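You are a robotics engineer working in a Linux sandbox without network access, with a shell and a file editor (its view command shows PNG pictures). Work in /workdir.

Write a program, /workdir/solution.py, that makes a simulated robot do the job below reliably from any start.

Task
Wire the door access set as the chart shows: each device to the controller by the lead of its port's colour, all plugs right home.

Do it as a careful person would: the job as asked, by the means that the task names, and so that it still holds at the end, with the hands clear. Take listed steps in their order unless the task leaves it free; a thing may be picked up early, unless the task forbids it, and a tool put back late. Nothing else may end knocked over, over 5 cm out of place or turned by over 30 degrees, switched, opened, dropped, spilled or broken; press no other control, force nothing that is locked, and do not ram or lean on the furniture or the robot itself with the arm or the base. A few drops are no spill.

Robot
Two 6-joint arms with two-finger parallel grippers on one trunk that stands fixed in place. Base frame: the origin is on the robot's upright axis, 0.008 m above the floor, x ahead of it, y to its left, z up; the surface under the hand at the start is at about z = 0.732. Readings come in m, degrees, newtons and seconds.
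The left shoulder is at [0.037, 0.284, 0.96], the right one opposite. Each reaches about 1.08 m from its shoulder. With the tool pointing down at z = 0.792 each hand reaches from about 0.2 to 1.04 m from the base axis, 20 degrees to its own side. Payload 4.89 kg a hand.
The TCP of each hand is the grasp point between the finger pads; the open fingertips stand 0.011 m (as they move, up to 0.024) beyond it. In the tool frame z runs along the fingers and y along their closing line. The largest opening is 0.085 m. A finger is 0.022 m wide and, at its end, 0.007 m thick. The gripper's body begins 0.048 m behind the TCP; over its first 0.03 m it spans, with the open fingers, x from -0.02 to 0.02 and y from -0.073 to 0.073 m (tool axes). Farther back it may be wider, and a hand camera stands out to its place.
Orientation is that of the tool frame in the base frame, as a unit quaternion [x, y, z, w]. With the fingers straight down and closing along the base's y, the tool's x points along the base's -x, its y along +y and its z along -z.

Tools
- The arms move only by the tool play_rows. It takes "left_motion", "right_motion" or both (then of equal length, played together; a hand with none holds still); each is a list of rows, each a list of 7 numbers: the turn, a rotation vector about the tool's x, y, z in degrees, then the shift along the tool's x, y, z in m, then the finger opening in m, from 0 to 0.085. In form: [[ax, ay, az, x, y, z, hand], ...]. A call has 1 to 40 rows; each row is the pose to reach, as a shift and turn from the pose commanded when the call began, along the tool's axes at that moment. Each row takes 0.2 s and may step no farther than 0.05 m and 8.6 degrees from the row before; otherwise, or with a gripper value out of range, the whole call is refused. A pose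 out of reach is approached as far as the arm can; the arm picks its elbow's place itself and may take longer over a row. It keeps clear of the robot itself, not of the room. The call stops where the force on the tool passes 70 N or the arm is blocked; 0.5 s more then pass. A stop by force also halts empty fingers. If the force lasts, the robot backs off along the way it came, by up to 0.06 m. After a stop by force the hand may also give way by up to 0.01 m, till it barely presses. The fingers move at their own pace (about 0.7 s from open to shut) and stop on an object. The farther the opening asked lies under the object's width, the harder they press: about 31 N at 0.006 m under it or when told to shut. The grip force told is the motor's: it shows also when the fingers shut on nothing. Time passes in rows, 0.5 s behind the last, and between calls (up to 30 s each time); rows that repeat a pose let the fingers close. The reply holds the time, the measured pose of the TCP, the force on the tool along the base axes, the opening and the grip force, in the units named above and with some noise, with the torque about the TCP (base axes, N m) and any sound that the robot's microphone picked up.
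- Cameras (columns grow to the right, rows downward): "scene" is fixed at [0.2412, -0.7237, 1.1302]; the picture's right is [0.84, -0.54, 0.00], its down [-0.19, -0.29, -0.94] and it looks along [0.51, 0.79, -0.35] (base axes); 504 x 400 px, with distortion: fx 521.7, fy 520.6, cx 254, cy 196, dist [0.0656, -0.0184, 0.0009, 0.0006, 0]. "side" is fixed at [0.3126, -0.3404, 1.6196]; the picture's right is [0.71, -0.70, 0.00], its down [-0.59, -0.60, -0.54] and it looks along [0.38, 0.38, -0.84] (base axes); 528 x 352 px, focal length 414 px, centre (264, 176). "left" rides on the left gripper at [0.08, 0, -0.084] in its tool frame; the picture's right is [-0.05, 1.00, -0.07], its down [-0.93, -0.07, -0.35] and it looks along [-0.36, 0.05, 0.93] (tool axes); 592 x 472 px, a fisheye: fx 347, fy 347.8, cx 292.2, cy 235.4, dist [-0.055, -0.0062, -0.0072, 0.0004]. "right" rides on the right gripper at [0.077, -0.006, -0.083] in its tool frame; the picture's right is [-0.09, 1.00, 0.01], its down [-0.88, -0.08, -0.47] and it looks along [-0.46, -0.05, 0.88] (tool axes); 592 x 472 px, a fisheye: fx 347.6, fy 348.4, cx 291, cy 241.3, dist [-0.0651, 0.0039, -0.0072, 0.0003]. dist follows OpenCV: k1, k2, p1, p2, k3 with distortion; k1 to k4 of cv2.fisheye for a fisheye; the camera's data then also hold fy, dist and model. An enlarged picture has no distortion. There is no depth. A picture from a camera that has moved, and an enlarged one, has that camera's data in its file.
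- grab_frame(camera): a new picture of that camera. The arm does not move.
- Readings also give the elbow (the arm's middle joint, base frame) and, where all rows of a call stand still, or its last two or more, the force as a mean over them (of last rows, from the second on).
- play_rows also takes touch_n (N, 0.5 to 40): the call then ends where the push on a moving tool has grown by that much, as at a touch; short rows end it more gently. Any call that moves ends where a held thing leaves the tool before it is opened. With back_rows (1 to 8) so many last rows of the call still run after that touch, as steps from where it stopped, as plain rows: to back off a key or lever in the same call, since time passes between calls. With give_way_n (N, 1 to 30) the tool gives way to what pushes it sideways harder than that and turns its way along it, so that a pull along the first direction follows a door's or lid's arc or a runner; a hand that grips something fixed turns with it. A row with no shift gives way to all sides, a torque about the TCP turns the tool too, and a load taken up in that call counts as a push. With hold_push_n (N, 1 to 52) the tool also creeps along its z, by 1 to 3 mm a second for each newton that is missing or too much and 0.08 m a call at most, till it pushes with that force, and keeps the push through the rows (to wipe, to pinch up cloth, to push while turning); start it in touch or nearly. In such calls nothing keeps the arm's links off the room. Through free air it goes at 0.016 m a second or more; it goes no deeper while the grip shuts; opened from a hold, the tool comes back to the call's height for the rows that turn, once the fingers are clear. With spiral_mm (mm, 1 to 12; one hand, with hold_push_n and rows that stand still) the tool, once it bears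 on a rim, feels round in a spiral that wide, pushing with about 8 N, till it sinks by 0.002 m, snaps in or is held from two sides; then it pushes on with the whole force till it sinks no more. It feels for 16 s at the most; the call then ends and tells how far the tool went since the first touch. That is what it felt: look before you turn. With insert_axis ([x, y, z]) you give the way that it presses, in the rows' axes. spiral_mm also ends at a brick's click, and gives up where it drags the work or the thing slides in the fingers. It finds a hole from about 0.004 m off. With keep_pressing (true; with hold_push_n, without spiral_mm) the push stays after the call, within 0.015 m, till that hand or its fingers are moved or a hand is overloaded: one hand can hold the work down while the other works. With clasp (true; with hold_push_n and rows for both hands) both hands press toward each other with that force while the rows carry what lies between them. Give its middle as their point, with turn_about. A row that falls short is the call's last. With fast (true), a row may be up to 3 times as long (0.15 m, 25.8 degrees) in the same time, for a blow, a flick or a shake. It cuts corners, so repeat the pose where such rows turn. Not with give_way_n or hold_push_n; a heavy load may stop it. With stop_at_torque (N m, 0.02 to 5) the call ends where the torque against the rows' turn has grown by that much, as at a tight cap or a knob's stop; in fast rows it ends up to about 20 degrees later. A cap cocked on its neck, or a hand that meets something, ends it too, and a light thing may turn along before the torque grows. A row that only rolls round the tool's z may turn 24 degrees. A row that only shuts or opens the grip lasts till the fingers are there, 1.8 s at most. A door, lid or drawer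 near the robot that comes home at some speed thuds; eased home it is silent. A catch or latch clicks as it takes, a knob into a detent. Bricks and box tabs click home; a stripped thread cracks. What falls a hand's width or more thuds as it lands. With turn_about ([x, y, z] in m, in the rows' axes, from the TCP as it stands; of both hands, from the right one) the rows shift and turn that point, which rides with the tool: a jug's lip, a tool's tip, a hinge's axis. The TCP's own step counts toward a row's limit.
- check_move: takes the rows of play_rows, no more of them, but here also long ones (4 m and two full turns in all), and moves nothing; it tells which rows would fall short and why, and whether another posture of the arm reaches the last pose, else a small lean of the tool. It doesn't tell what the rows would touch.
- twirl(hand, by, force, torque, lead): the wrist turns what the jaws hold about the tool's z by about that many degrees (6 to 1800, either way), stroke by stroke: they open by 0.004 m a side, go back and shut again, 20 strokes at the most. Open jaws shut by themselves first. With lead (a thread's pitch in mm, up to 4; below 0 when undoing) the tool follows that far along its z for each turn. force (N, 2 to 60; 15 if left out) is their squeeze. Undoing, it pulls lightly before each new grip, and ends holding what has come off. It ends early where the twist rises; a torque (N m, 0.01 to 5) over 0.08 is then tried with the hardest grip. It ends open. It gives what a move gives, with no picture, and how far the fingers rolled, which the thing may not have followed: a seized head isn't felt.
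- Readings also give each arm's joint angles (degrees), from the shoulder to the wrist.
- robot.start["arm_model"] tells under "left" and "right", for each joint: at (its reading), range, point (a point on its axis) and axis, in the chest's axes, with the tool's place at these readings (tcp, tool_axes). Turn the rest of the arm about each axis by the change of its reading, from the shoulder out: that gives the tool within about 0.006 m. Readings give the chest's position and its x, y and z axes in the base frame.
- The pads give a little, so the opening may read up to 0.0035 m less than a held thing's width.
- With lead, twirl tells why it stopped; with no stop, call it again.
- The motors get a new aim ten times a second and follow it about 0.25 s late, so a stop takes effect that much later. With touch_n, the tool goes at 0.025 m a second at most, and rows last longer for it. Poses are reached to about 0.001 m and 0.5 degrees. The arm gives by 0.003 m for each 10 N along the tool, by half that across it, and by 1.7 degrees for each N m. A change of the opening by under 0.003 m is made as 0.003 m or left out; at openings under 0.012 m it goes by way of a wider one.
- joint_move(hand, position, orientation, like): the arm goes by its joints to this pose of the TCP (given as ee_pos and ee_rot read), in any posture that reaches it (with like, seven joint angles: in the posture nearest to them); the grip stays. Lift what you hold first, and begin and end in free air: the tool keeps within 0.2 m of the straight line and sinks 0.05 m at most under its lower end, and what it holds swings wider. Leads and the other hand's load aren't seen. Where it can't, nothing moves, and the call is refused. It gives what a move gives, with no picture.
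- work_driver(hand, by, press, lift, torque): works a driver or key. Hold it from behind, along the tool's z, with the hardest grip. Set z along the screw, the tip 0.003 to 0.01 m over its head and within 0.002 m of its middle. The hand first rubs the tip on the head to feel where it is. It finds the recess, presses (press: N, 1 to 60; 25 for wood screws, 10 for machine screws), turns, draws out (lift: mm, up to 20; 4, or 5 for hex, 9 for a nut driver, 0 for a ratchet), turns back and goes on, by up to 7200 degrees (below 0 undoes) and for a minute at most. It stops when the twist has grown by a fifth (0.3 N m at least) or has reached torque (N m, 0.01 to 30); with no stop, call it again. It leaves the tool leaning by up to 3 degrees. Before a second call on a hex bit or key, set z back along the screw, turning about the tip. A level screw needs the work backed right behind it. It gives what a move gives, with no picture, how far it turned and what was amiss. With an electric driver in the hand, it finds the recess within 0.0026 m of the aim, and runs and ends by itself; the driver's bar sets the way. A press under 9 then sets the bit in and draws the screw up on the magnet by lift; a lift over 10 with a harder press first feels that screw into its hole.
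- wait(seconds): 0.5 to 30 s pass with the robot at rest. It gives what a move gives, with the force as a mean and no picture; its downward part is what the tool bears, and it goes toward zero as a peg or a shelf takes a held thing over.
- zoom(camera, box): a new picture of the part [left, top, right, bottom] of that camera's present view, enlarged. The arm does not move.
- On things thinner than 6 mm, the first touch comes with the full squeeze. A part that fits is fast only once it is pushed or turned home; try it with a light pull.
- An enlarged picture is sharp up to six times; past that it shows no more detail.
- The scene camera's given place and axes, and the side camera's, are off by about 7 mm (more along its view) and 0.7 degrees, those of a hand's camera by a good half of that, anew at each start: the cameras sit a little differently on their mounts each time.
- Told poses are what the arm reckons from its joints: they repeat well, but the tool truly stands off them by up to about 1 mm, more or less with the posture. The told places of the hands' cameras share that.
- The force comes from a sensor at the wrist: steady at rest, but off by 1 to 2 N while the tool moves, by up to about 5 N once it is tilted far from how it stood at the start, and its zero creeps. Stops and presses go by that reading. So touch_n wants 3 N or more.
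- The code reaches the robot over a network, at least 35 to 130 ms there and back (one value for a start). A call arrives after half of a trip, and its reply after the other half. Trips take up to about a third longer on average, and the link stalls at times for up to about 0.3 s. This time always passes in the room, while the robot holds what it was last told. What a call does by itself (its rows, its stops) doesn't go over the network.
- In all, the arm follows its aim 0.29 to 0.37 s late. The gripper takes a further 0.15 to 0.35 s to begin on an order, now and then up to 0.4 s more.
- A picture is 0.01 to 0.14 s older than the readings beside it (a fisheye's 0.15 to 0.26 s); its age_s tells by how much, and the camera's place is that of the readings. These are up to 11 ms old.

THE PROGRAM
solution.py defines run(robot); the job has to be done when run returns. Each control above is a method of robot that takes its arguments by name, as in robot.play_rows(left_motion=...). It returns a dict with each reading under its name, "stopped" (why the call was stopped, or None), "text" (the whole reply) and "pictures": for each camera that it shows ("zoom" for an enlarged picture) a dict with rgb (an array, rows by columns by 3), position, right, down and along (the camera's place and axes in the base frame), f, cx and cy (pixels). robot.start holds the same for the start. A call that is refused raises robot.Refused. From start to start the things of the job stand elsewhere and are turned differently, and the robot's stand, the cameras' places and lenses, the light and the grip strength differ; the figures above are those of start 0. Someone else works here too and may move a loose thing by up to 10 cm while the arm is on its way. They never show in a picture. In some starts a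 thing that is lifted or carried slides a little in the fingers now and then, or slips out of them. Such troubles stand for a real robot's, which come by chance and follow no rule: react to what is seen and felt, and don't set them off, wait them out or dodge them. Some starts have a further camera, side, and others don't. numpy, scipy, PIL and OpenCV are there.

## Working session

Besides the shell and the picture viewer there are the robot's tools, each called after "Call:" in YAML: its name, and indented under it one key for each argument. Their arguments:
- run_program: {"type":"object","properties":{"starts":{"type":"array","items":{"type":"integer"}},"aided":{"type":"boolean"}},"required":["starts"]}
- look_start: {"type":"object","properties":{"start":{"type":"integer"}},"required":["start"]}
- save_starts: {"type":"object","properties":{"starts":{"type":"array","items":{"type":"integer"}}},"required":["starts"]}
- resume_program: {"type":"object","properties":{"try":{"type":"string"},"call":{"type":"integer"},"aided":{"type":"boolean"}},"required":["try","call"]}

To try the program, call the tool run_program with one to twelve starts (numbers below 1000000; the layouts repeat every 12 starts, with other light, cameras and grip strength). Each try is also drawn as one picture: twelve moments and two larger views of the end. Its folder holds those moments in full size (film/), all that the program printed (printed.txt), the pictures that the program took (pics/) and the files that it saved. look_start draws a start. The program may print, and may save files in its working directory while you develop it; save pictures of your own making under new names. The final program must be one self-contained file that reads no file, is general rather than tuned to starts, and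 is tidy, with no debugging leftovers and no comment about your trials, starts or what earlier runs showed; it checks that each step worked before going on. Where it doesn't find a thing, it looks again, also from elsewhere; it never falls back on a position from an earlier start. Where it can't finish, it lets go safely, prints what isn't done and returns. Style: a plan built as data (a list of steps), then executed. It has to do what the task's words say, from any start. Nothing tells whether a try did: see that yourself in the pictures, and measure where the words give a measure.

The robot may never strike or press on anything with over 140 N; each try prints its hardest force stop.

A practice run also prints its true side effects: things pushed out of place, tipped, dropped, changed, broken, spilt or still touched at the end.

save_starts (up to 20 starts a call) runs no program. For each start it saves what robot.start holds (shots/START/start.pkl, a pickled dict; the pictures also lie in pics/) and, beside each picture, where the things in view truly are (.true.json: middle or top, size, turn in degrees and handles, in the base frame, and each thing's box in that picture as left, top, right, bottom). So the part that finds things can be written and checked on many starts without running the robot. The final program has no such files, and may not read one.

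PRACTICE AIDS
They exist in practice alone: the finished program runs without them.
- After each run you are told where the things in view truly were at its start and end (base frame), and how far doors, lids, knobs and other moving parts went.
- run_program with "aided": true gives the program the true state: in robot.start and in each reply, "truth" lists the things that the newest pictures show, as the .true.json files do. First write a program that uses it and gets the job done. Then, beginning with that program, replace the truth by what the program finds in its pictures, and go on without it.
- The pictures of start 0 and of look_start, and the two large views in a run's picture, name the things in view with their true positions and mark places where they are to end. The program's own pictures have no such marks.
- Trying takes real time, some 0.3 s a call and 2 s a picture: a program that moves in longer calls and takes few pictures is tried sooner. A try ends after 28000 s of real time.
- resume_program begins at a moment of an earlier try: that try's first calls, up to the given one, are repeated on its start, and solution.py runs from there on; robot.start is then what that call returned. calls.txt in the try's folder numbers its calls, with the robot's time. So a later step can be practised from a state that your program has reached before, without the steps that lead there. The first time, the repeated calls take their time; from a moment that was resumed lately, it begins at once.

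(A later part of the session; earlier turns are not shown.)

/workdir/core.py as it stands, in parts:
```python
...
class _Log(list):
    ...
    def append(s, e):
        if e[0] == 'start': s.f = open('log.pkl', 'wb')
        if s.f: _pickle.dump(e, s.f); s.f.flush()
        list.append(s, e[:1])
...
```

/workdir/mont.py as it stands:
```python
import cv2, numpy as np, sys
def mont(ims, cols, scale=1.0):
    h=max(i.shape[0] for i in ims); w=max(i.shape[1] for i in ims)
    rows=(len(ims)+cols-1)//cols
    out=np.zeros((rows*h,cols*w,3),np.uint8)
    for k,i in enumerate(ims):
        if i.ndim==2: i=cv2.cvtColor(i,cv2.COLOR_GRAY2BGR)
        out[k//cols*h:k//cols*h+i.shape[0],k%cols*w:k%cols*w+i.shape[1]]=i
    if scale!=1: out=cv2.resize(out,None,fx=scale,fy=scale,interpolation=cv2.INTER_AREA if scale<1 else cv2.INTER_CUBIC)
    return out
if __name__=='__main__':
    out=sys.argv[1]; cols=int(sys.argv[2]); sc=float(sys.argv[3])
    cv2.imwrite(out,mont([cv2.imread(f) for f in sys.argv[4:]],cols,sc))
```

Call:
run_program:
  starts: [909048,275065,378818,448143,765352,849821,841470,305359,982640,803769,516886,842891]

```text
start 909048: the program ran to its end; ended at 662 s after 403 calls; force stops 0; side effects: none; picture: runs/029_start909048/film.png
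truly, at the start (base frame, m): blue lead middle [0.678, 0.205, 0.735]; blue plug middle [0.794, 0.266, 0.739], turned -85.0 degrees; blue plug middle [0.77, 0.198, 0.739], turned -59.0 degrees; red lead middle [0.61, 0.044, 0.735]; red plug middle [0.701, 0.04, 0.739], turned -130.0 degrees; red plug middle [0.698, -0.055, 0.739], turned -147.0 degrees; yellow lead middle [0.717, -0.066, 0.735]; yellow plug middle [0.822, -0.072, 0.739], turned -114.0 degrees; yellow plug middle [0.824, -0.101, 0.739], turned -89.0 degrees; orange lead middle [0.665, -0.238, 0.735]; orange plug middle [0.768, -0.161, 0.739], turned -82.0 degrees; orange plug middle [0.772, -0.277, 0.739], turned -78.0 degrees; green lead middle [0.569, -0.288, 0.733]; green plug middle [0.663, -0.233, 0.739], turned -85.0 degrees; green plug middle [0.695, -0.313, 0.739], turned -85.0 degrees
truly, at the end (base frame, m): blue lead middle [0.735, 0.029, 0.749]; blue plug middle [0.844, 0.094, 0.766], turned -92.0 degrees; blue plug middle [0.84, -0.034, 0.766], turned -92.0 degrees; red lead middle [0.742, 0.097, 0.748]; red plug middle [0.846, 0.187, 0.766], turned -92.0 degrees; red plug middle [0.84, 0.006, 0.766], turned -92.0 degrees; yellow lead middle [0.728, -0.168, 0.748]; yellow plug middle [0.837, -0.112, 0.766], turned -92.0 degrees; yellow plug middle [0.833, -0.229, 0.766], turned -92.0 degrees; orange lead middle [0.737, -0.263, 0.748]; orange plug middle [0.834, -0.151, 0.766], turned -91.0 degrees; orange plug middle [0.827, -0.38, 0.766], turned -92.0 degrees; green lead middle [0.74, -0.186, 0.753]; green plug middle [0.839, -0.073, 0.766], turned -92.0 degrees; green plug middle [0.832, -0.305, 0.766], turned -92.0 degrees
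All ten plugs are home.

start 275065: the program ran to its end; ended at 891 s after 485 calls; force stops 0; side effects: none; picture: runs/029_start275065/film.png
truly, at the start (base frame, m): blue lead middle [0.614, 0.157, 0.751]; blue plug middle [0.73, 0.212, 0.755], turned -85.0 degrees; blue plug middle [0.717, 0.1, 0.755], turned -93.0 degrees; red lead middle [0.7, 0.118, 0.751]; red plug middle [0.817, 0.16, 0.755], turned -96.0 degrees; red plug middle [0.794, 0.085, 0.755], turned -72.0 degrees; yellow lead middle [0.711, -0.026, 0.752]; yellow plug middle [0.809, -0.024, 0.755], turned -124.0 degrees; yellow plug middle [0.806, -0.121, 0.755], turned -122.0 degrees; orange lead middle [0.639, -0.079, 0.751]; orange plug middle [0.734, -0.049, 0.755], turned -106.0 degrees; orange plug middle [0.758, -0.116, 0.755], turned -90.0 degrees; green lead middle [0.644, -0.281, 0.751]; green plug middle [0.721, -0.163, 0.755], turned -57.0 degrees; green plug middle [0.767, -0.366, 0.755], turned -105.0 degrees
truly, at the end (base frame, m): blue lead middle [0.749, 0.05, 0.764]; blue plug middle [0.851, 0.123, 0.781], turned -86.0 degrees; blue plug middle [0.86, -0.005, 0.781], turned -86.0 degrees; red lead middle [0.749, 0.117, 0.764]; red plug middle [0.843, 0.215, 0.781], turned -86.0 degrees; red plug middle [0.856, 0.033, 0.781], turned -86.0 degrees; yellow lead middle [0.768, -0.144, 0.759]; yellow plug middle [0.865, -0.083, 0.781], turned -85.0 degrees; yellow plug middle [0.874, -0.2, 0.781], turned -87.0 degrees; orange lead middle [0.782, -0.24, 0.765]; orange plug middle [0.867, -0.121, 0.781], turned -85.0 degrees; orange plug middle [0.883, -0.35, 0.781], turned -87.0 degrees; green lead middle [0.779, -0.168, 0.766]; green plug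 middle [0.863, -0.044, 0.781], turned -86.0 degrees; green plug middle [0.88, -0.275, 0.781], turned -86.0 degrees
green port of the controller: the fingers met something beside the plug
green port of the controller: the plug has shifted in the fingers
green port of the controller: the lead is caught
green port of the controller: the fingers do not hold the plug alone
green port of the controller: the cable is not between the fingers
All ten plugs are home.

start 378818: the program ran to its end; ended at 724 s after 410 calls; force stops 0; side effects: none; picture: runs/029_start378818/film.png
truly, at the start (base frame, m): blue lead middle [0.604, 0.176, 0.733]; blue plug middle [0.706, 0.145, 0.74], turned -126.0 degrees; blue plug middle [0.696, 0.108, 0.74], turned -113.0 degrees; red lead middle [0.657, -0.021, 0.737]; red plug middle [0.773, 0.01, 0.74], turned -97.0 degrees; red plug middle [0.753, -0.092, 0.74], turned -104.0 degrees; yellow lead middle [0.681, -0.076, 0.736]; yellow plug middle [0.793, -0.009, 0.74], turned -78.0 degrees; yellow plug middle [0.786, -0.138, 0.74], turned -91.0 degrees; orange lead middle [0.726, -0.083, 0.738]; orange plug middle [0.85, -0.016, 0.74], turned -69.0 degrees; orange plug middle [0.806, -0.176, 0.74], turned -111.0 degrees; green lead middle [0.648, -0.4, 0.736]; green plug middle [0.754, -0.324, 0.74], turned -82.0 degrees; green plug middle [0.743, -0.436, 0.74], turned -38.0 degrees
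truly, at the end (base frame, m): blue lead middle [0.772, 0.041, 0.75]; blue plug middle [0.882, 0.101, 0.766], turned -93.0 degrees; blue plug middle [0.876, -0.027, 0.766], turned -93.0 degrees; red lead middle [0.78, 0.108, 0.749]; red plug middle [0.884, 0.195, 0.766], turned -92.0 degrees; red plug middle [0.876, 0.012, 0.767], turned -93.0 degrees; yellow lead middle [0.765, -0.16, 0.749]; yellow plug middle [0.873, -0.103, 0.766], turned -93.0 degrees; yellow plug middle [0.868, -0.222, 0.766], turned -92.0 degrees; orange lead middle [0.772, -0.253, 0.748]; orange plug middle [0.869, -0.143, 0.766], turned -90.0 degrees; orange plug middle [0.859, -0.372, 0.766], turned -93.0 degrees; green lead middle [0.776, -0.17, 0.751]; green plug middle [0.875, -0.065, 0.767], turned -92.0 degrees; green plug middle [0.865, -0.297, 0.766], turned -93.0 degrees
yellow port of the device: the lead is caught
All ten plugs are home.

start 448143: the program ran to its end; ended at 690 s after 398 calls; force stops 0; side effects: none; picture: runs/029_start448143/film.png
truly, at the start (base frame, m): blue lead middle [0.722, 0.458, 0.741]; blue plug middle [0.864, 0.483, 0.745], turned -96.0 degrees; blue plug middle [0.783, 0.404, 0.745], turned -64.0 degrees; red lead middle [0.641, 0.23, 0.742]; red plug middle [0.727, 0.329, 0.745], turned -72.0 degrees; red plug middle [0.749, 0.21, 0.745], turned -56.0 degrees; yellow lead middle [0.644, 0.135, 0.741]; yellow plug middle [0.768, 0.173, 0.745], turned -86.0 degrees; yellow plug middle [0.739, 0.101, 0.745], turned -91.0 degrees; orange lead middle [0.697, -0.047, 0.742]; orange plug middle [0.79, 0.026, 0.745], turned -77.0 degrees; orange plug middle [0.813, -0.071, 0.745], turned -77.0 degrees; green lead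 middle [0.652, -0.116, 0.741]; green plug middle [0.772, -0.121, 0.745], turned -118.0 degrees; green plug middle [0.728, -0.21, 0.745], turned -116.0 degrees
truly, at the end (base frame, m): blue lead middle [0.744, 0.243, 0.754]; blue plug middle [0.848, 0.306, 0.771], turned -87.0 degrees; blue plug middle [0.854, 0.178, 0.771], turned -87.0 degrees; red lead middle [0.746, 0.301, 0.754]; red plug middle [0.841, 0.399, 0.771], turned -87.0 degrees; red plug middle [0.85, 0.216, 0.771], turned -87.0 degrees; yellow lead middle [0.755, 0.034, 0.753]; yellow plug middle [0.858, 0.101, 0.771], turned -87.0 degrees; yellow plug middle [0.864, -0.018, 0.771], turned -87.0 degrees; orange lead middle [0.772, -0.057, 0.753]; orange plug middle [0.858, 0.062, 0.771], turned -87.0 degrees; orange plug middle [0.87, -0.167, 0.771], turned -88.0 degrees; green lead middle [0.768, 0.019, 0.758]; green plug middle [0.857, 0.139, 0.771], turned -87.0 degrees; green plug middle [0.869, -0.092, 0.771], turned -87.0 degrees
All ten plugs are home.

start 765352: the program ran to its end; ended at 623 s after 373 calls; force stops 0; side effects: none; picture: runs/029_start765352/film.png
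truly, at the start (base frame, m): blue lead middle [0.71, 0.256, 0.737]; blue plug middle [0.805, 0.315, 0.741], turned -76.0 degrees; blue plug middle [0.832, 0.205, 0.741], turned -98.0 degrees; red lead middle [0.618, 0.052, 0.736]; red plug middle [0.732, 0.106, 0.741], turned -75.0 degrees; red plug middle [0.719, 0.005, 0.742], turned -88.0 degrees; yellow lead middle [0.719, 0.005, 0.738]; yellow plug middle [0.821, 0.014, 0.741], turned -120.0 degrees; yellow plug middle [0.821, -0.038, 0.741], turned -65.0 degrees; orange lead middle [0.638, -0.077, 0.737]; orange plug middle [0.765, -0.017, 0.741], turned -85.0 degrees; orange plug middle [0.719, -0.157, 0.741], turned -84.0 degrees; green lead middle [0.704, -0.172, 0.738]; green plug middle [0.835, -0.135, 0.741], turned -102.0 degrees; green plug middle [0.78, -0.267, 0.741], turned -108.0 degrees
truly, at the end (base frame, m): blue lead middle [0.761, 0.115, 0.75]; blue plug middle [0.868, 0.173, 0.767], turned -90.0 degrees; blue plug middle [0.868, 0.046, 0.768], turned -91.0 degrees; red lead middle [0.766, 0.176, 0.75]; red plug middle [0.867, 0.266, 0.768], turned -90.0 degrees; red plug middle [0.866, 0.085, 0.768], turned -90.0 degrees; yellow lead middle [0.761, -0.082, 0.749]; yellow plug middle [0.868, -0.033, 0.767], turned -90.0 degrees; yellow plug middle [0.867, -0.15, 0.768], turned -90.0 degrees; orange lead middle [0.772, -0.181, 0.751]; orange plug middle [0.866, -0.072, 0.768], turned -90.0 degrees; orange plug middle [0.865, -0.301, 0.768], turned -90.0 degrees; green lead middle [0.773, -0.112, 0.755]; green plug middle [0.868, 0.006, 0.768], turned -90.0 degrees; green plug middle [0.867, -0.225, 0.768], turned -91.0 degrees
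All ten plugs are home.

start 849821: the program ran to its end; ended at 661 s after 379 calls; force stops 0; side effects: none; picture: runs/029_start849821/film.png
truly, at the start (base frame, m): blue lead middle [0.626, 0.1, 0.74]; blue plug middle [0.68, 0.166, 0.745], turned -95.0 degrees; blue plug middle [0.769, 0.103, 0.745], turned -63.0 degrees; red lead middle [0.723, 0.089, 0.742]; red plug middle [0.836, 0.156, 0.745], turned -102.0 degrees; red plug middle [0.815, 0.058, 0.745], turned -102.0 degrees; yellow lead middle [0.708, -0.077, 0.742]; yellow plug middle [0.771, -0.036, 0.745], turned -111.0 degrees; yellow plug middle [0.849, -0.093, 0.745], turned -78.0 degrees; orange lead middle [0.65, -0.141, 0.741]; orange plug middle [0.766, -0.1, 0.745], turned -84.0 degrees; orange plug middle [0.74, -0.181, 0.745], turned -58.0 degrees; green lead middle [0.702, -0.341, 0.741]; green plug middle [0.838, -0.314, 0.745], turned -103.0 degrees; green plug middle [0.777, -0.418, 0.745], turned -95.0 degrees
truly, at the end (base frame, m): blue lead middle [0.758, 0.032, 0.756]; blue plug middle [0.867, 0.092, 0.772], turned -91.0 degrees; blue plug middle [0.864, -0.035, 0.772], turned -91.0 degrees; red lead middle [0.77, 0.074, 0.757]; red plug middle [0.868, 0.185, 0.772], turned -91.0 degrees; red plug middle [0.864, 0.005, 0.772], turned -92.0 degrees; yellow lead middle [0.754, -0.171, 0.753]; yellow plug middle [0.862, -0.115, 0.772], turned -92.0 degrees; yellow plug middle [0.86, -0.232, 0.772], turned -91.0 degrees; orange lead middle [0.763, -0.264, 0.757]; orange plug middle [0.86, -0.155, 0.772], turned -91.0 degrees; orange plug middle [0.854, -0.382, 0.772], turned -91.0 degrees; green lead middle [0.766, -0.19, 0.758]; green plug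 middle [0.864, -0.075, 0.772], turned -91.0 degrees; green plug middle [0.858, -0.307, 0.772], turned -92.0 degrees
All ten plugs are home.

start 841470: the program ran to its end; ended at 788 s after 440 calls; force stops 0; side effects: none; picture: runs/029_start841470/film.png
truly, at the start (base frame, m): blue lead middle [0.725, 0.13, 0.745]; blue plug middle [0.815, 0.222, 0.749], turned -56.0 degrees; blue plug middle [0.808, 0.162, 0.749], turned -34.0 degrees; red lead middle [0.633, 0.085, 0.747]; red plug middle [0.735, 0.027, 0.75], turned -100.0 degrees; red plug middle [0.685, 0.005, 0.749], turned -122.0 degrees; yellow lead middle [0.723, 0.047, 0.747]; yellow plug middle [0.849, 0.051, 0.749], turned -153.0 degrees; yellow plug middle [0.77, -0.052, 0.749], turned -135.0 degrees; orange lead middle [0.692, -0.13, 0.745]; orange plug middle [0.799, -0.079, 0.749], turned -83.0 degrees; orange plug middle [0.794, -0.137, 0.749], turned -69.0 degrees; green lead middle [0.679, -0.334, 0.745]; green plug middle [0.804, -0.289, 0.749], turned -94.0 degrees; green plug middle [0.768, -0.409, 0.749], turned -97.0 degrees
truly, at the end (base frame, m): blue lead middle [0.763, 0.105, 0.758]; blue plug middle [0.875, 0.16, 0.775], turned -95.0 degrees; blue plug middle [0.863, 0.031, 0.775], turned -95.0 degrees; red lead middle [0.776, 0.156, 0.764]; red plug middle [0.865, 0.069, 0.775], turned 85.0 degrees; red plug middle [0.882, 0.253, 0.775], turned -95.0 degrees; yellow lead middle [0.755, -0.124, 0.761]; yellow plug middle [0.856, -0.043, 0.775], turned -97.0 degrees; yellow plug middle [0.846, -0.162, 0.775], turned -95.0 degrees; orange lead middle [0.749, -0.185, 0.76]; orange plug middle [0.851, -0.081, 0.775], turned -95.0 degrees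; orange plug middle [0.83, -0.312, 0.775], turned -95.0 degrees; green lead middle [0.756, -0.114, 0.761]; green plug middle [0.86, -0.006, 0.775], turned -95.0 degrees; green plug middle [0.839, -0.237, 0.775], turned -96.0 degrees
red port of the device: the lead is caught
All ten plugs are home.

start 305359: the program ran to its end; ended at 602 s after 361 calls; force stops 0; side effects: none; picture: runs/029_start305359/film.png
truly, at the start (base frame, m): blue lead middle [0.609, 0.206, 0.747]; blue plug middle [0.71, 0.291, 0.752], turned -97.0 degrees; blue plug middle [0.716, 0.11, 0.753], turned -104.0 degrees; red lead middle [0.719, 0.125, 0.748]; red plug middle [0.821, 0.154, 0.752], turned -101.0 degrees; red plug middle [0.826, 0.125, 0.752], turned -64.0 degrees; yellow lead middle [0.716, 0.021, 0.748]; yellow plug middle [0.844, 0.025, 0.752], turned -120.0 degrees; yellow plug middle [0.795, -0.043, 0.752], turned -108.0 degrees; orange lead middle [0.69, -0.138, 0.748]; orange plug middle [0.809, -0.123, 0.752], turned -108.0 degrees; orange plug middle [0.779, -0.219, 0.752], turned -108.0 degrees; green lead middle [0.619, -0.195, 0.749]; green plug middle [0.748, -0.166, 0.752], turned -111.0 degrees; green plug middle [0.685, -0.314, 0.752], turned -122.0 degrees
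truly, at the end (base frame, m): blue lead middle [0.76, 0.078, 0.762]; blue plug middle [0.868, 0.149, 0.779], turned -90.0 degrees; blue plug middle [0.867, 0.021, 0.779], turned -90.0 degrees; red lead middle [0.765, 0.152, 0.762]; red plug middle [0.867, 0.242, 0.779], turned -90.0 degrees; red plug middle [0.866, 0.061, 0.779], turned -91.0 degrees; yellow lead middle [0.761, -0.129, 0.761]; yellow plug middle [0.867, -0.057, 0.779], turned -90.0 degrees; yellow plug middle [0.866, -0.175, 0.779], turned -90.0 degrees; orange lead middle [0.771, -0.21, 0.762]; orange plug middle [0.865, -0.097, 0.779], turned -90.0 degrees; orange plug middle [0.864, -0.325, 0.779], turned -91.0 degrees; green lead middle [0.772, -0.134, 0.766]; green plug middle [0.868, -0.018, 0.779], turned -90.0 degrees; green plug middle [0.867, -0.25, 0.779], turned -90.0 degrees
All ten plugs are home.

start 982640: the program ran to its end; ended at 669 s after 405 calls; force stops 0; side effects: none; picture: runs/029_start982640/film.png
truly, at the start (base frame, m): blue lead middle [0.742, 0.328, 0.735]; blue plug middle [0.846, 0.413, 0.738], turned -48.0 degrees; blue plug middle [0.82, 0.343, 0.738], turned -42.0 degrees; red lead middle [0.71, 0.159, 0.736]; red plug middle [0.784, 0.251, 0.738], turned -64.0 degrees; red plug middle [0.829, 0.161, 0.738], turned -64.0 degrees; yellow lead middle [0.691, 0.091, 0.735]; yellow plug middle [0.81, 0.117, 0.739], turned -102.0 degrees; yellow plug middle [0.785, 0.019, 0.738], turned -102.0 degrees; orange lead middle [0.676, -0.077, 0.735]; orange plug middle [0.811, -0.075, 0.738], turned -95.0 degrees; orange plug middle [0.744, -0.106, 0.738], turned -73.0 degrees; green lead middle [0.678, -0.182, 0.735]; green plug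 middle [0.804, -0.228, 0.738], turned -140.0 degrees; green plug middle [0.726, -0.256, 0.738], turned -110.0 degrees
truly, at the end (base frame, m): blue lead middle [0.773, 0.154, 0.747]; blue plug middle [0.878, 0.211, 0.764], turned -90.0 degrees; blue plug middle [0.878, 0.083, 0.764], turned -91.0 degrees; red lead middle [0.776, 0.208, 0.75]; red plug middle [0.876, 0.304, 0.764], turned -89.0 degrees; red plug middle [0.877, 0.121, 0.764], turned -90.0 degrees; yellow lead middle [0.772, -0.05, 0.746]; yellow plug middle [0.879, 0.007, 0.764], turned -90.0 degrees; yellow plug middle [0.879, -0.112, 0.764], turned -90.0 degrees; orange lead middle [0.785, -0.147, 0.747]; orange plug middle [0.877, -0.032, 0.764], turned -90.0 degrees; orange plug middle [0.877, -0.262, 0.764], turned -90.0 degrees; green lead middle [0.785, -0.076, 0.751]; green plug middle [0.879, 0.044, 0.765], turned -90.0 degrees; green plug middle [0.879, -0.187, 0.764], turned -90.0 degrees
All ten plugs are home.

start 803769: the program ran to its end; ended at 654 s after 374 calls; force stops 0; side effects: none; picture: runs/029_start803769/film.png
truly, at the start (base frame, m): blue lead middle [0.686, 0.205, 0.754]; blue plug middle [0.78, 0.273, 0.757], turned -84.0 degrees; blue plug middle [0.806, 0.178, 0.757], turned -74.0 degrees; red lead middle [0.746, 0.188, 0.753]; red plug middle [0.852, 0.186, 0.757], turned -130.0 degrees; red plug middle [0.835, 0.111, 0.757], turned -94.0 degrees; yellow lead middle [0.711, 0.021, 0.753]; yellow plug middle [0.84, 0.072, 0.757], turned -83.0 degrees; yellow plug middle [0.8, -0.031, 0.757], turned -86.0 degrees; orange lead middle [0.698, -0.039, 0.754]; orange plug middle [0.81, 0.025, 0.757], turned -85.0 degrees; orange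 plug middle [0.799, -0.084, 0.757], turned -79.0 degrees; green lead middle [0.72, -0.25, 0.753]; green plug middle [0.832, -0.195, 0.757], turned -89.0 degrees; green plug middle [0.818, -0.29, 0.757], turned -55.0 degrees
truly, at the end (base frame, m): blue lead middle [0.758, 0.129, 0.766]; blue plug middle [0.861, 0.197, 0.783], turned -87.0 degrees; blue plug middle [0.868, 0.069, 0.783], turned -87.0 degrees; red lead middle [0.759, 0.196, 0.765]; red plug middle [0.854, 0.29, 0.783], turned -87.0 degrees; red plug middle [0.864, 0.108, 0.782], turned -87.0 degrees; yellow lead middle [0.768, -0.068, 0.766]; yellow plug middle [0.872, -0.008, 0.783], turned -87.0 degrees; yellow plug middle [0.879, -0.126, 0.783], turned -87.0 degrees; orange lead middle [0.787, -0.16, 0.769]; orange plug middle [0.873, -0.047, 0.783], turned -87.0 degrees; orange plug middle [0.885, -0.276, 0.783], turned -87.0 degrees; green lead middle [0.783, -0.095, 0.769]; green plug middle [0.87, 0.031, 0.783], turned -87.0 degrees; green plug middle [0.883, -0.201, 0.783], turned -87.0 degrees
All ten plugs are home.

start 516886: the program ran to its end; ended at 836 s after 471 calls; force stops 0; side effects: none; picture: runs/029_start516886/film.png
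truly, at the start (base frame, m): blue lead middle [0.665, 0.328, 0.739]; blue plug middle [0.755, 0.374, 0.743], turned -110.0 degrees; blue plug middle [0.78, 0.233, 0.743], turned -117.0 degrees; red lead middle [0.69, 0.085, 0.741]; red plug middle [0.768, 0.16, 0.743], turned -61.0 degrees; red plug middle [0.814, 0.032, 0.743], turned -74.0 degrees; yellow lead middle [0.694, 0.037, 0.739]; yellow plug middle [0.801, 0.066, 0.743], turned -125.0 degrees; yellow plug middle [0.795, -0.037, 0.743], turned -109.0 degrees; orange lead middle [0.596, -0.051, 0.737]; orange plug middle [0.698, 0.037, 0.744], turned -76.0 degrees; orange plug middle [0.702, -0.105, 0.744], turned -78.0 degrees; green lead middle [0.707, -0.126, 0.739]; green plug middle [0.826, -0.107, 0.743], turned -106.0 degrees; green plug middle [0.799, -0.204, 0.743], turned -106.0 degrees
truly, at the end (base frame, m): blue lead middle [0.746, 0.136, 0.753]; blue plug middle [0.847, 0.21, 0.769], turned -86.0 degrees; blue plug middle [0.857, 0.081, 0.769], turned -86.0 degrees; red lead middle [0.747, 0.218, 0.753]; red plug middle [0.838, 0.302, 0.769], turned -85.0 degrees; red plug middle [0.852, 0.119, 0.769], turned -86.0 degrees; yellow lead middle [0.763, -0.074, 0.75]; yellow plug middle [0.862, 0.005, 0.769], turned -86.0 degrees; yellow plug middle [0.871, -0.113, 0.769], turned -86.0 degrees; orange lead middle [0.78, -0.153, 0.754]; orange plug middle [0.864, -0.033, 0.769], turned -86.0 degrees; orange plug middle [0.881, -0.263, 0.769], turned -86.0 degrees; green lead middle [0.774, -0.079, 0.754]; green plug middle [0.86, 0.043, 0.769], turned -85.0 degrees; green plug middle [0.877, -0.188, 0.769], turned -86.0 degrees
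green port of the controller: the fingers met something beside the plug
All ten plugs are home.

start 842891: the program ran to its end; ended at 711 s after 394 calls; force stops 0; side effects: none; picture: runs/029_start842891/film.png
truly, at the start (base frame, m): blue lead middle [0.707, 0.242, 0.748]; blue plug middle [0.797, 0.298, 0.752], turned -79.0 degrees; blue plug middle [0.821, 0.266, 0.752], turned -64.0 degrees; red lead middle [0.707, 0.001, 0.748]; red plug middle [0.797, 0.081, 0.752], turned -74.0 degrees; red plug middle [0.825, -0.014, 0.752], turned -73.0 degrees; yellow lead middle [0.713, -0.007, 0.75]; yellow plug middle [0.832, 0.042, 0.752], turned -91.0 degrees; yellow plug middle [0.814, -0.063, 0.752], turned -89.0 degrees; orange lead middle [0.641, -0.052, 0.751]; orange plug middle [0.756, 0.012, 0.752], turned -63.0 degrees; orange plug middle [0.738, -0.093, 0.752], turned -83.0 degrees; green lead middle [0.72, -0.41, 0.748]; green plug middle [0.74, -0.267, 0.752], turned -28.0 degrees; green plug middle [0.84, -0.389, 0.752], turned -40.0 degrees
truly, at the end (base frame, m): blue lead middle [0.76, 0.09, 0.762]; blue plug middle [0.868, 0.154, 0.779], turned -90.0 degrees; blue plug middle [0.867, 0.026, 0.779], turned -90.0 degrees; red lead middle [0.765, 0.156, 0.761]; red plug middle [0.866, 0.247, 0.779], turned -90.0 degrees; red plug middle [0.865, 0.066, 0.779], turned -90.0 degrees; yellow lead middle [0.759, -0.11, 0.761]; yellow plug middle [0.867, -0.053, 0.779], turned -90.0 degrees; yellow plug middle [0.866, -0.17, 0.779], turned -90.0 degrees; orange lead middle [0.771, -0.203, 0.761]; orange plug middle [0.865, -0.092, 0.779], turned -90.0 degrees; orange plug middle [0.864, -0.32, 0.779], turned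 -91.0 degrees; green lead middle [0.771, -0.128, 0.766]; green plug middle [0.867, -0.013, 0.779], turned -90.0 degrees; green plug middle [0.866, -0.245, 0.779], turned -91.0 degrees
All ten plugs are home.
```

```bash
cd /workdir && python chk15c.py 029 2>&1 | tail -14; cat chk15.py; grep -n 'FLAT_TIPS\b\|TIP_LENGTH =' final.py | head; head -5 runs/029_start841470/calls.txt; ls runs/029_start841470; grep -c snap runs/029_*/calls.txt
```

```text
275065 [ 0.3  0.2 -0.2 -0.2  0.3 -0.5  0.1 -0.4 -0.1  0.1]
305359 [ 0.1 -0.1  0.3 -0.3 -0.   0.2  0.   0.5  0.   0.1]
378818 [-0.1  0.  -0.1  1.2  0.6  0.2 -0.3  0.3  0.3  0.5]
448143 [ 0.4  0.4  0.5  0.4  0.6 -0.4  0.4 -0.2  0.  -0.3]
516886 [ 0.1 -0.1 -0.1 -0.3 -0.2  0.1  0.1  0.2  0.   0.4]
765352 [ 0.1 -0.3 -0.  -0.2 -0.2  0.2  0.5  0.5  0.2  0.2]
803769 [ 0.5  0.2  0.   0.3 -0.   0.   0.2  0.3  0.3  0.2]
841470 [ 0.1  0.  -0.1  0.2  0.2  0.   0.3 -0.   0.3  0.1]
842891 [ 0.3  0.3  0.  -0.1 -0.1  0.1  0.1 -0.1 -0.5 -0.3]
849821 [ 0.4  0.5  0.2  0.2  0.6  0.1 -0.   0.   0.2  0.1]
909048 [ 0.3  0.1  0.  -0.2  0.6 -0.2 -0.2  0.2 -0.  -0.1]
982640 [ 0.1  0.  -0.1  0.1  0.3  0.1  0.4  0.1 -0.  -0.1]
import cv2, glob, os, sys, numpy as np
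from mont import mont
starts=[212532, 896473, 100454, 402387, 186664, 780449, 708186, 743983, 598280, 331437, 148834, 768539]
for part in range(4):
    ims=[]
    for s in starts[part*3:part*3+3]:
        fs=sorted(glob.glob(f'runs/015_start{s}/pics/*_zoom.png'), key=lambda f:int(os.path.basename(f).split('_')[0]))[-10:]
        for f in fs:
            i=cv2.imread(f)
            i=cv2.resize(i,(320,int(320*i.shape[0]/i.shape[1])),interpolation=cv2.INTER_AREA)
            i=np.uint8(255*(i/255.)**0.75)
            cv2.putText(i,f'{s} {os.path.basename(f)[:3]}',(4,14),0,0.45,(0,255,255),1)
            ims.append(i)
    cv2.imwrite(f'v/end15_{part}.png',mont(ims,5))
    print(ims[0].shape)
391:TIP_LENGTH = {"red": 0.0095, "orange": 0.0095, "yellow": 0.013, "green": 0.014, "blue": 0.013}
392:FLAT_TIPS = ("yellow", "blue")
941:            solids |= self.covered(other.pose.out(BOX * [tip, 0.006 if other.colour in FLAT_TIPS else 0.002, 0.002]
1667:        if move.plug.colour in FLAT_TIPS:
1721:        return ((abs(move.twist) < 0.1 or move.plug.colour not in FLAT_TIPS) and 0.05 < lean < 0.65
1 2.7 s play_rows
2 2.8 s zoom
3 3.1 s zoom
4 5.2 s play_rows
5 5.3 s zoom
calls.txt
film
film.png
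pics
printed.txt
solution.py
runs/029_start275065/calls.txt:0
runs/029_start305359/calls.txt:0
runs/029_start378818/calls.txt:0
runs/029_start448143/calls.txt:0
runs/029_start516886/calls.txt:0
runs/029_start765352/calls.txt:0
runs/029_start803769/calls.txt:0
runs/029_start841470/calls.txt:0
runs/029_start842891/calls.txt:0
runs/029_start849821/calls.txt:0
runs/029_start909048/calls.txt:0
runs/029_start982640/calls.txt:0
```

```bash
cd /workdir && cat > endpics.py <<'E'
import cv2, glob, os, sys, numpy as np
from mont import mont
ims=[]
for s in sys.argv[3:]:
    fs=sorted(glob.glob(f'runs/{sys.argv[2]}_start{s}/pics/*_zoom.png'), key=lambda f:int(os.path.basename(f).split('_')[0]))[-10:]
    for f in fs:
        i=cv2.imread(f)
        i=cv2.resize(i,(320,int(320*i.shape[0]/i.shape[1])),interpolation=cv2.INTER_AREA)
        i=np.uint8(255*(i/255.)**0.75)
        cv2.putText(i,f'{s} {os.path.basename(f)[:3]}',(4,14),0,0.45,(0,255,255),1)
        ims.append(i)
cv2.imwrite(f'v/{sys.argv[1]}.png',mont(ims,5))
E
python endpics.py a 029 841470 275065; python endpics.py b 029 378818 516886; md5sum solution.py runs/029_start841470/solution.py
```

```text
7961bf787dac4b6240d445374fcbcff1  solution.py
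7961bf787dac4b6240d445374fcbcff1  runs/029_start841470/solution.py
```

View /workdir/v/a.png

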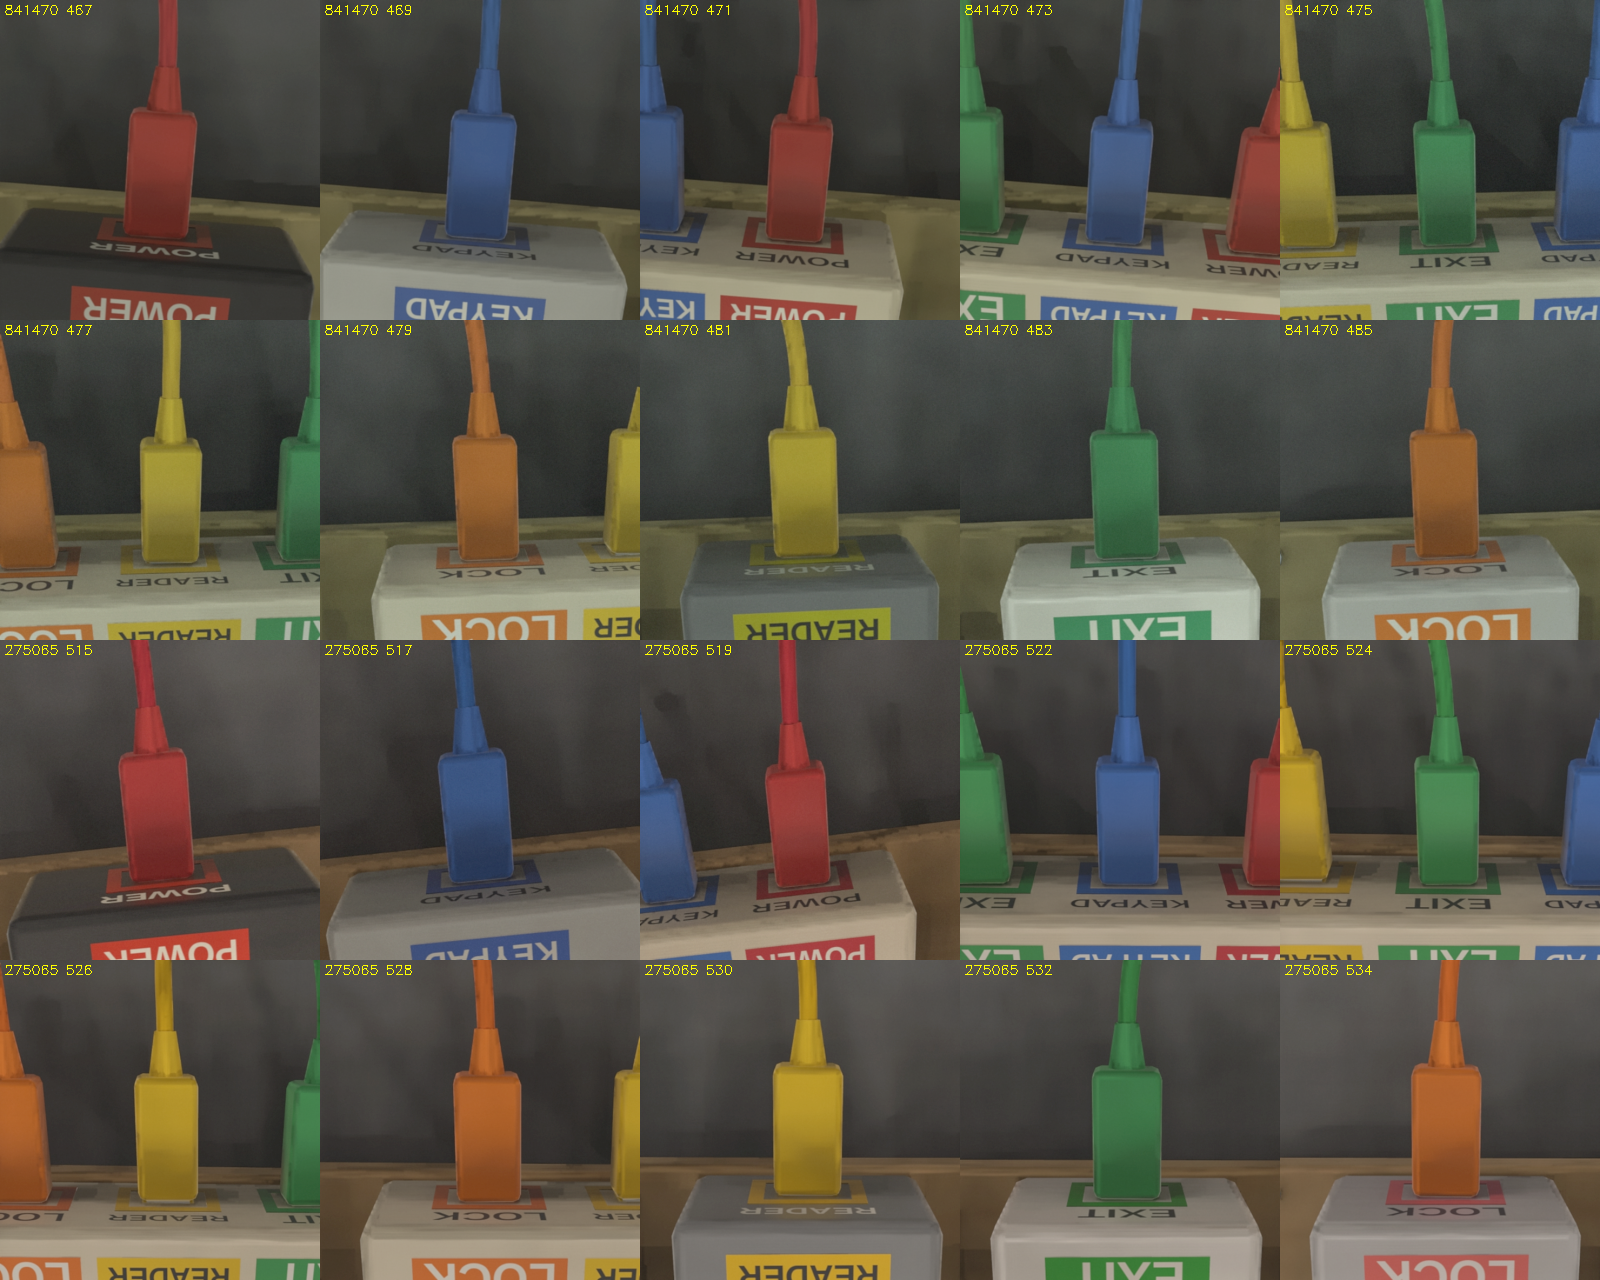

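View /workdir/v/b.png

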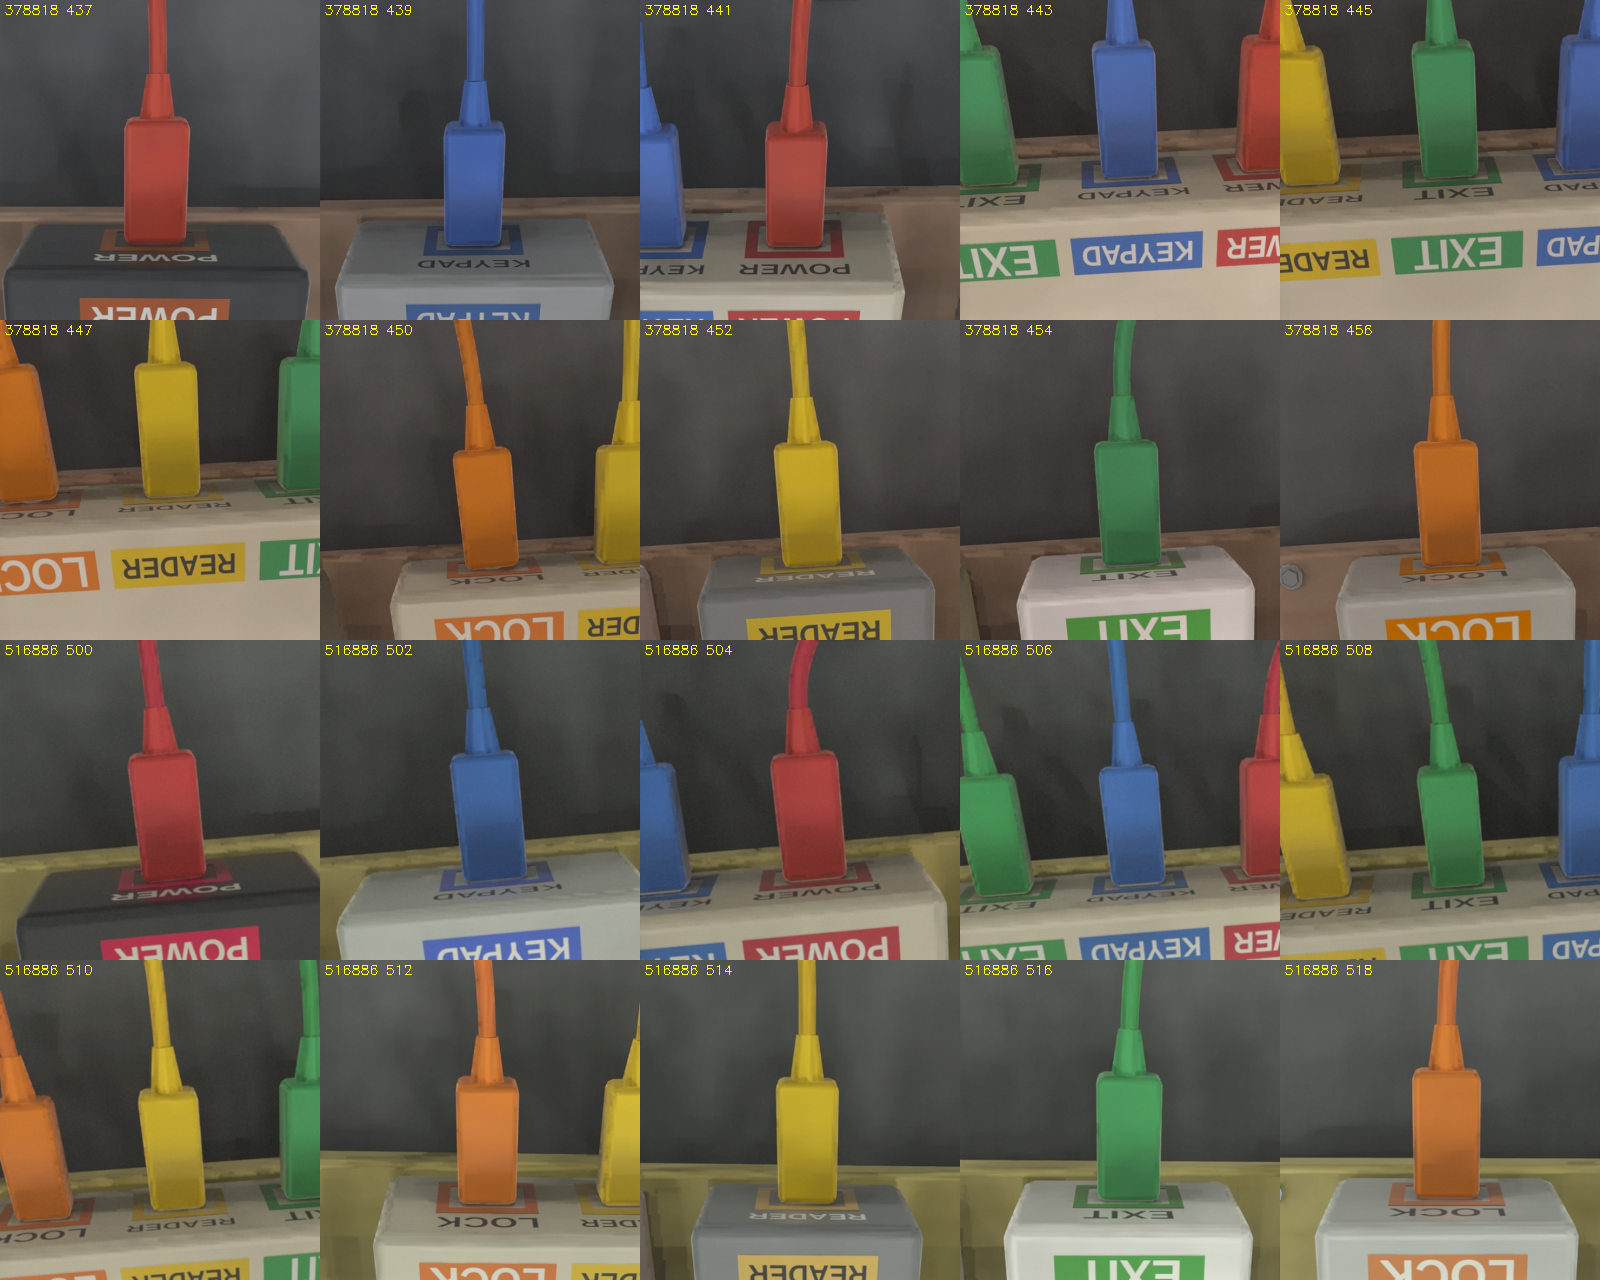

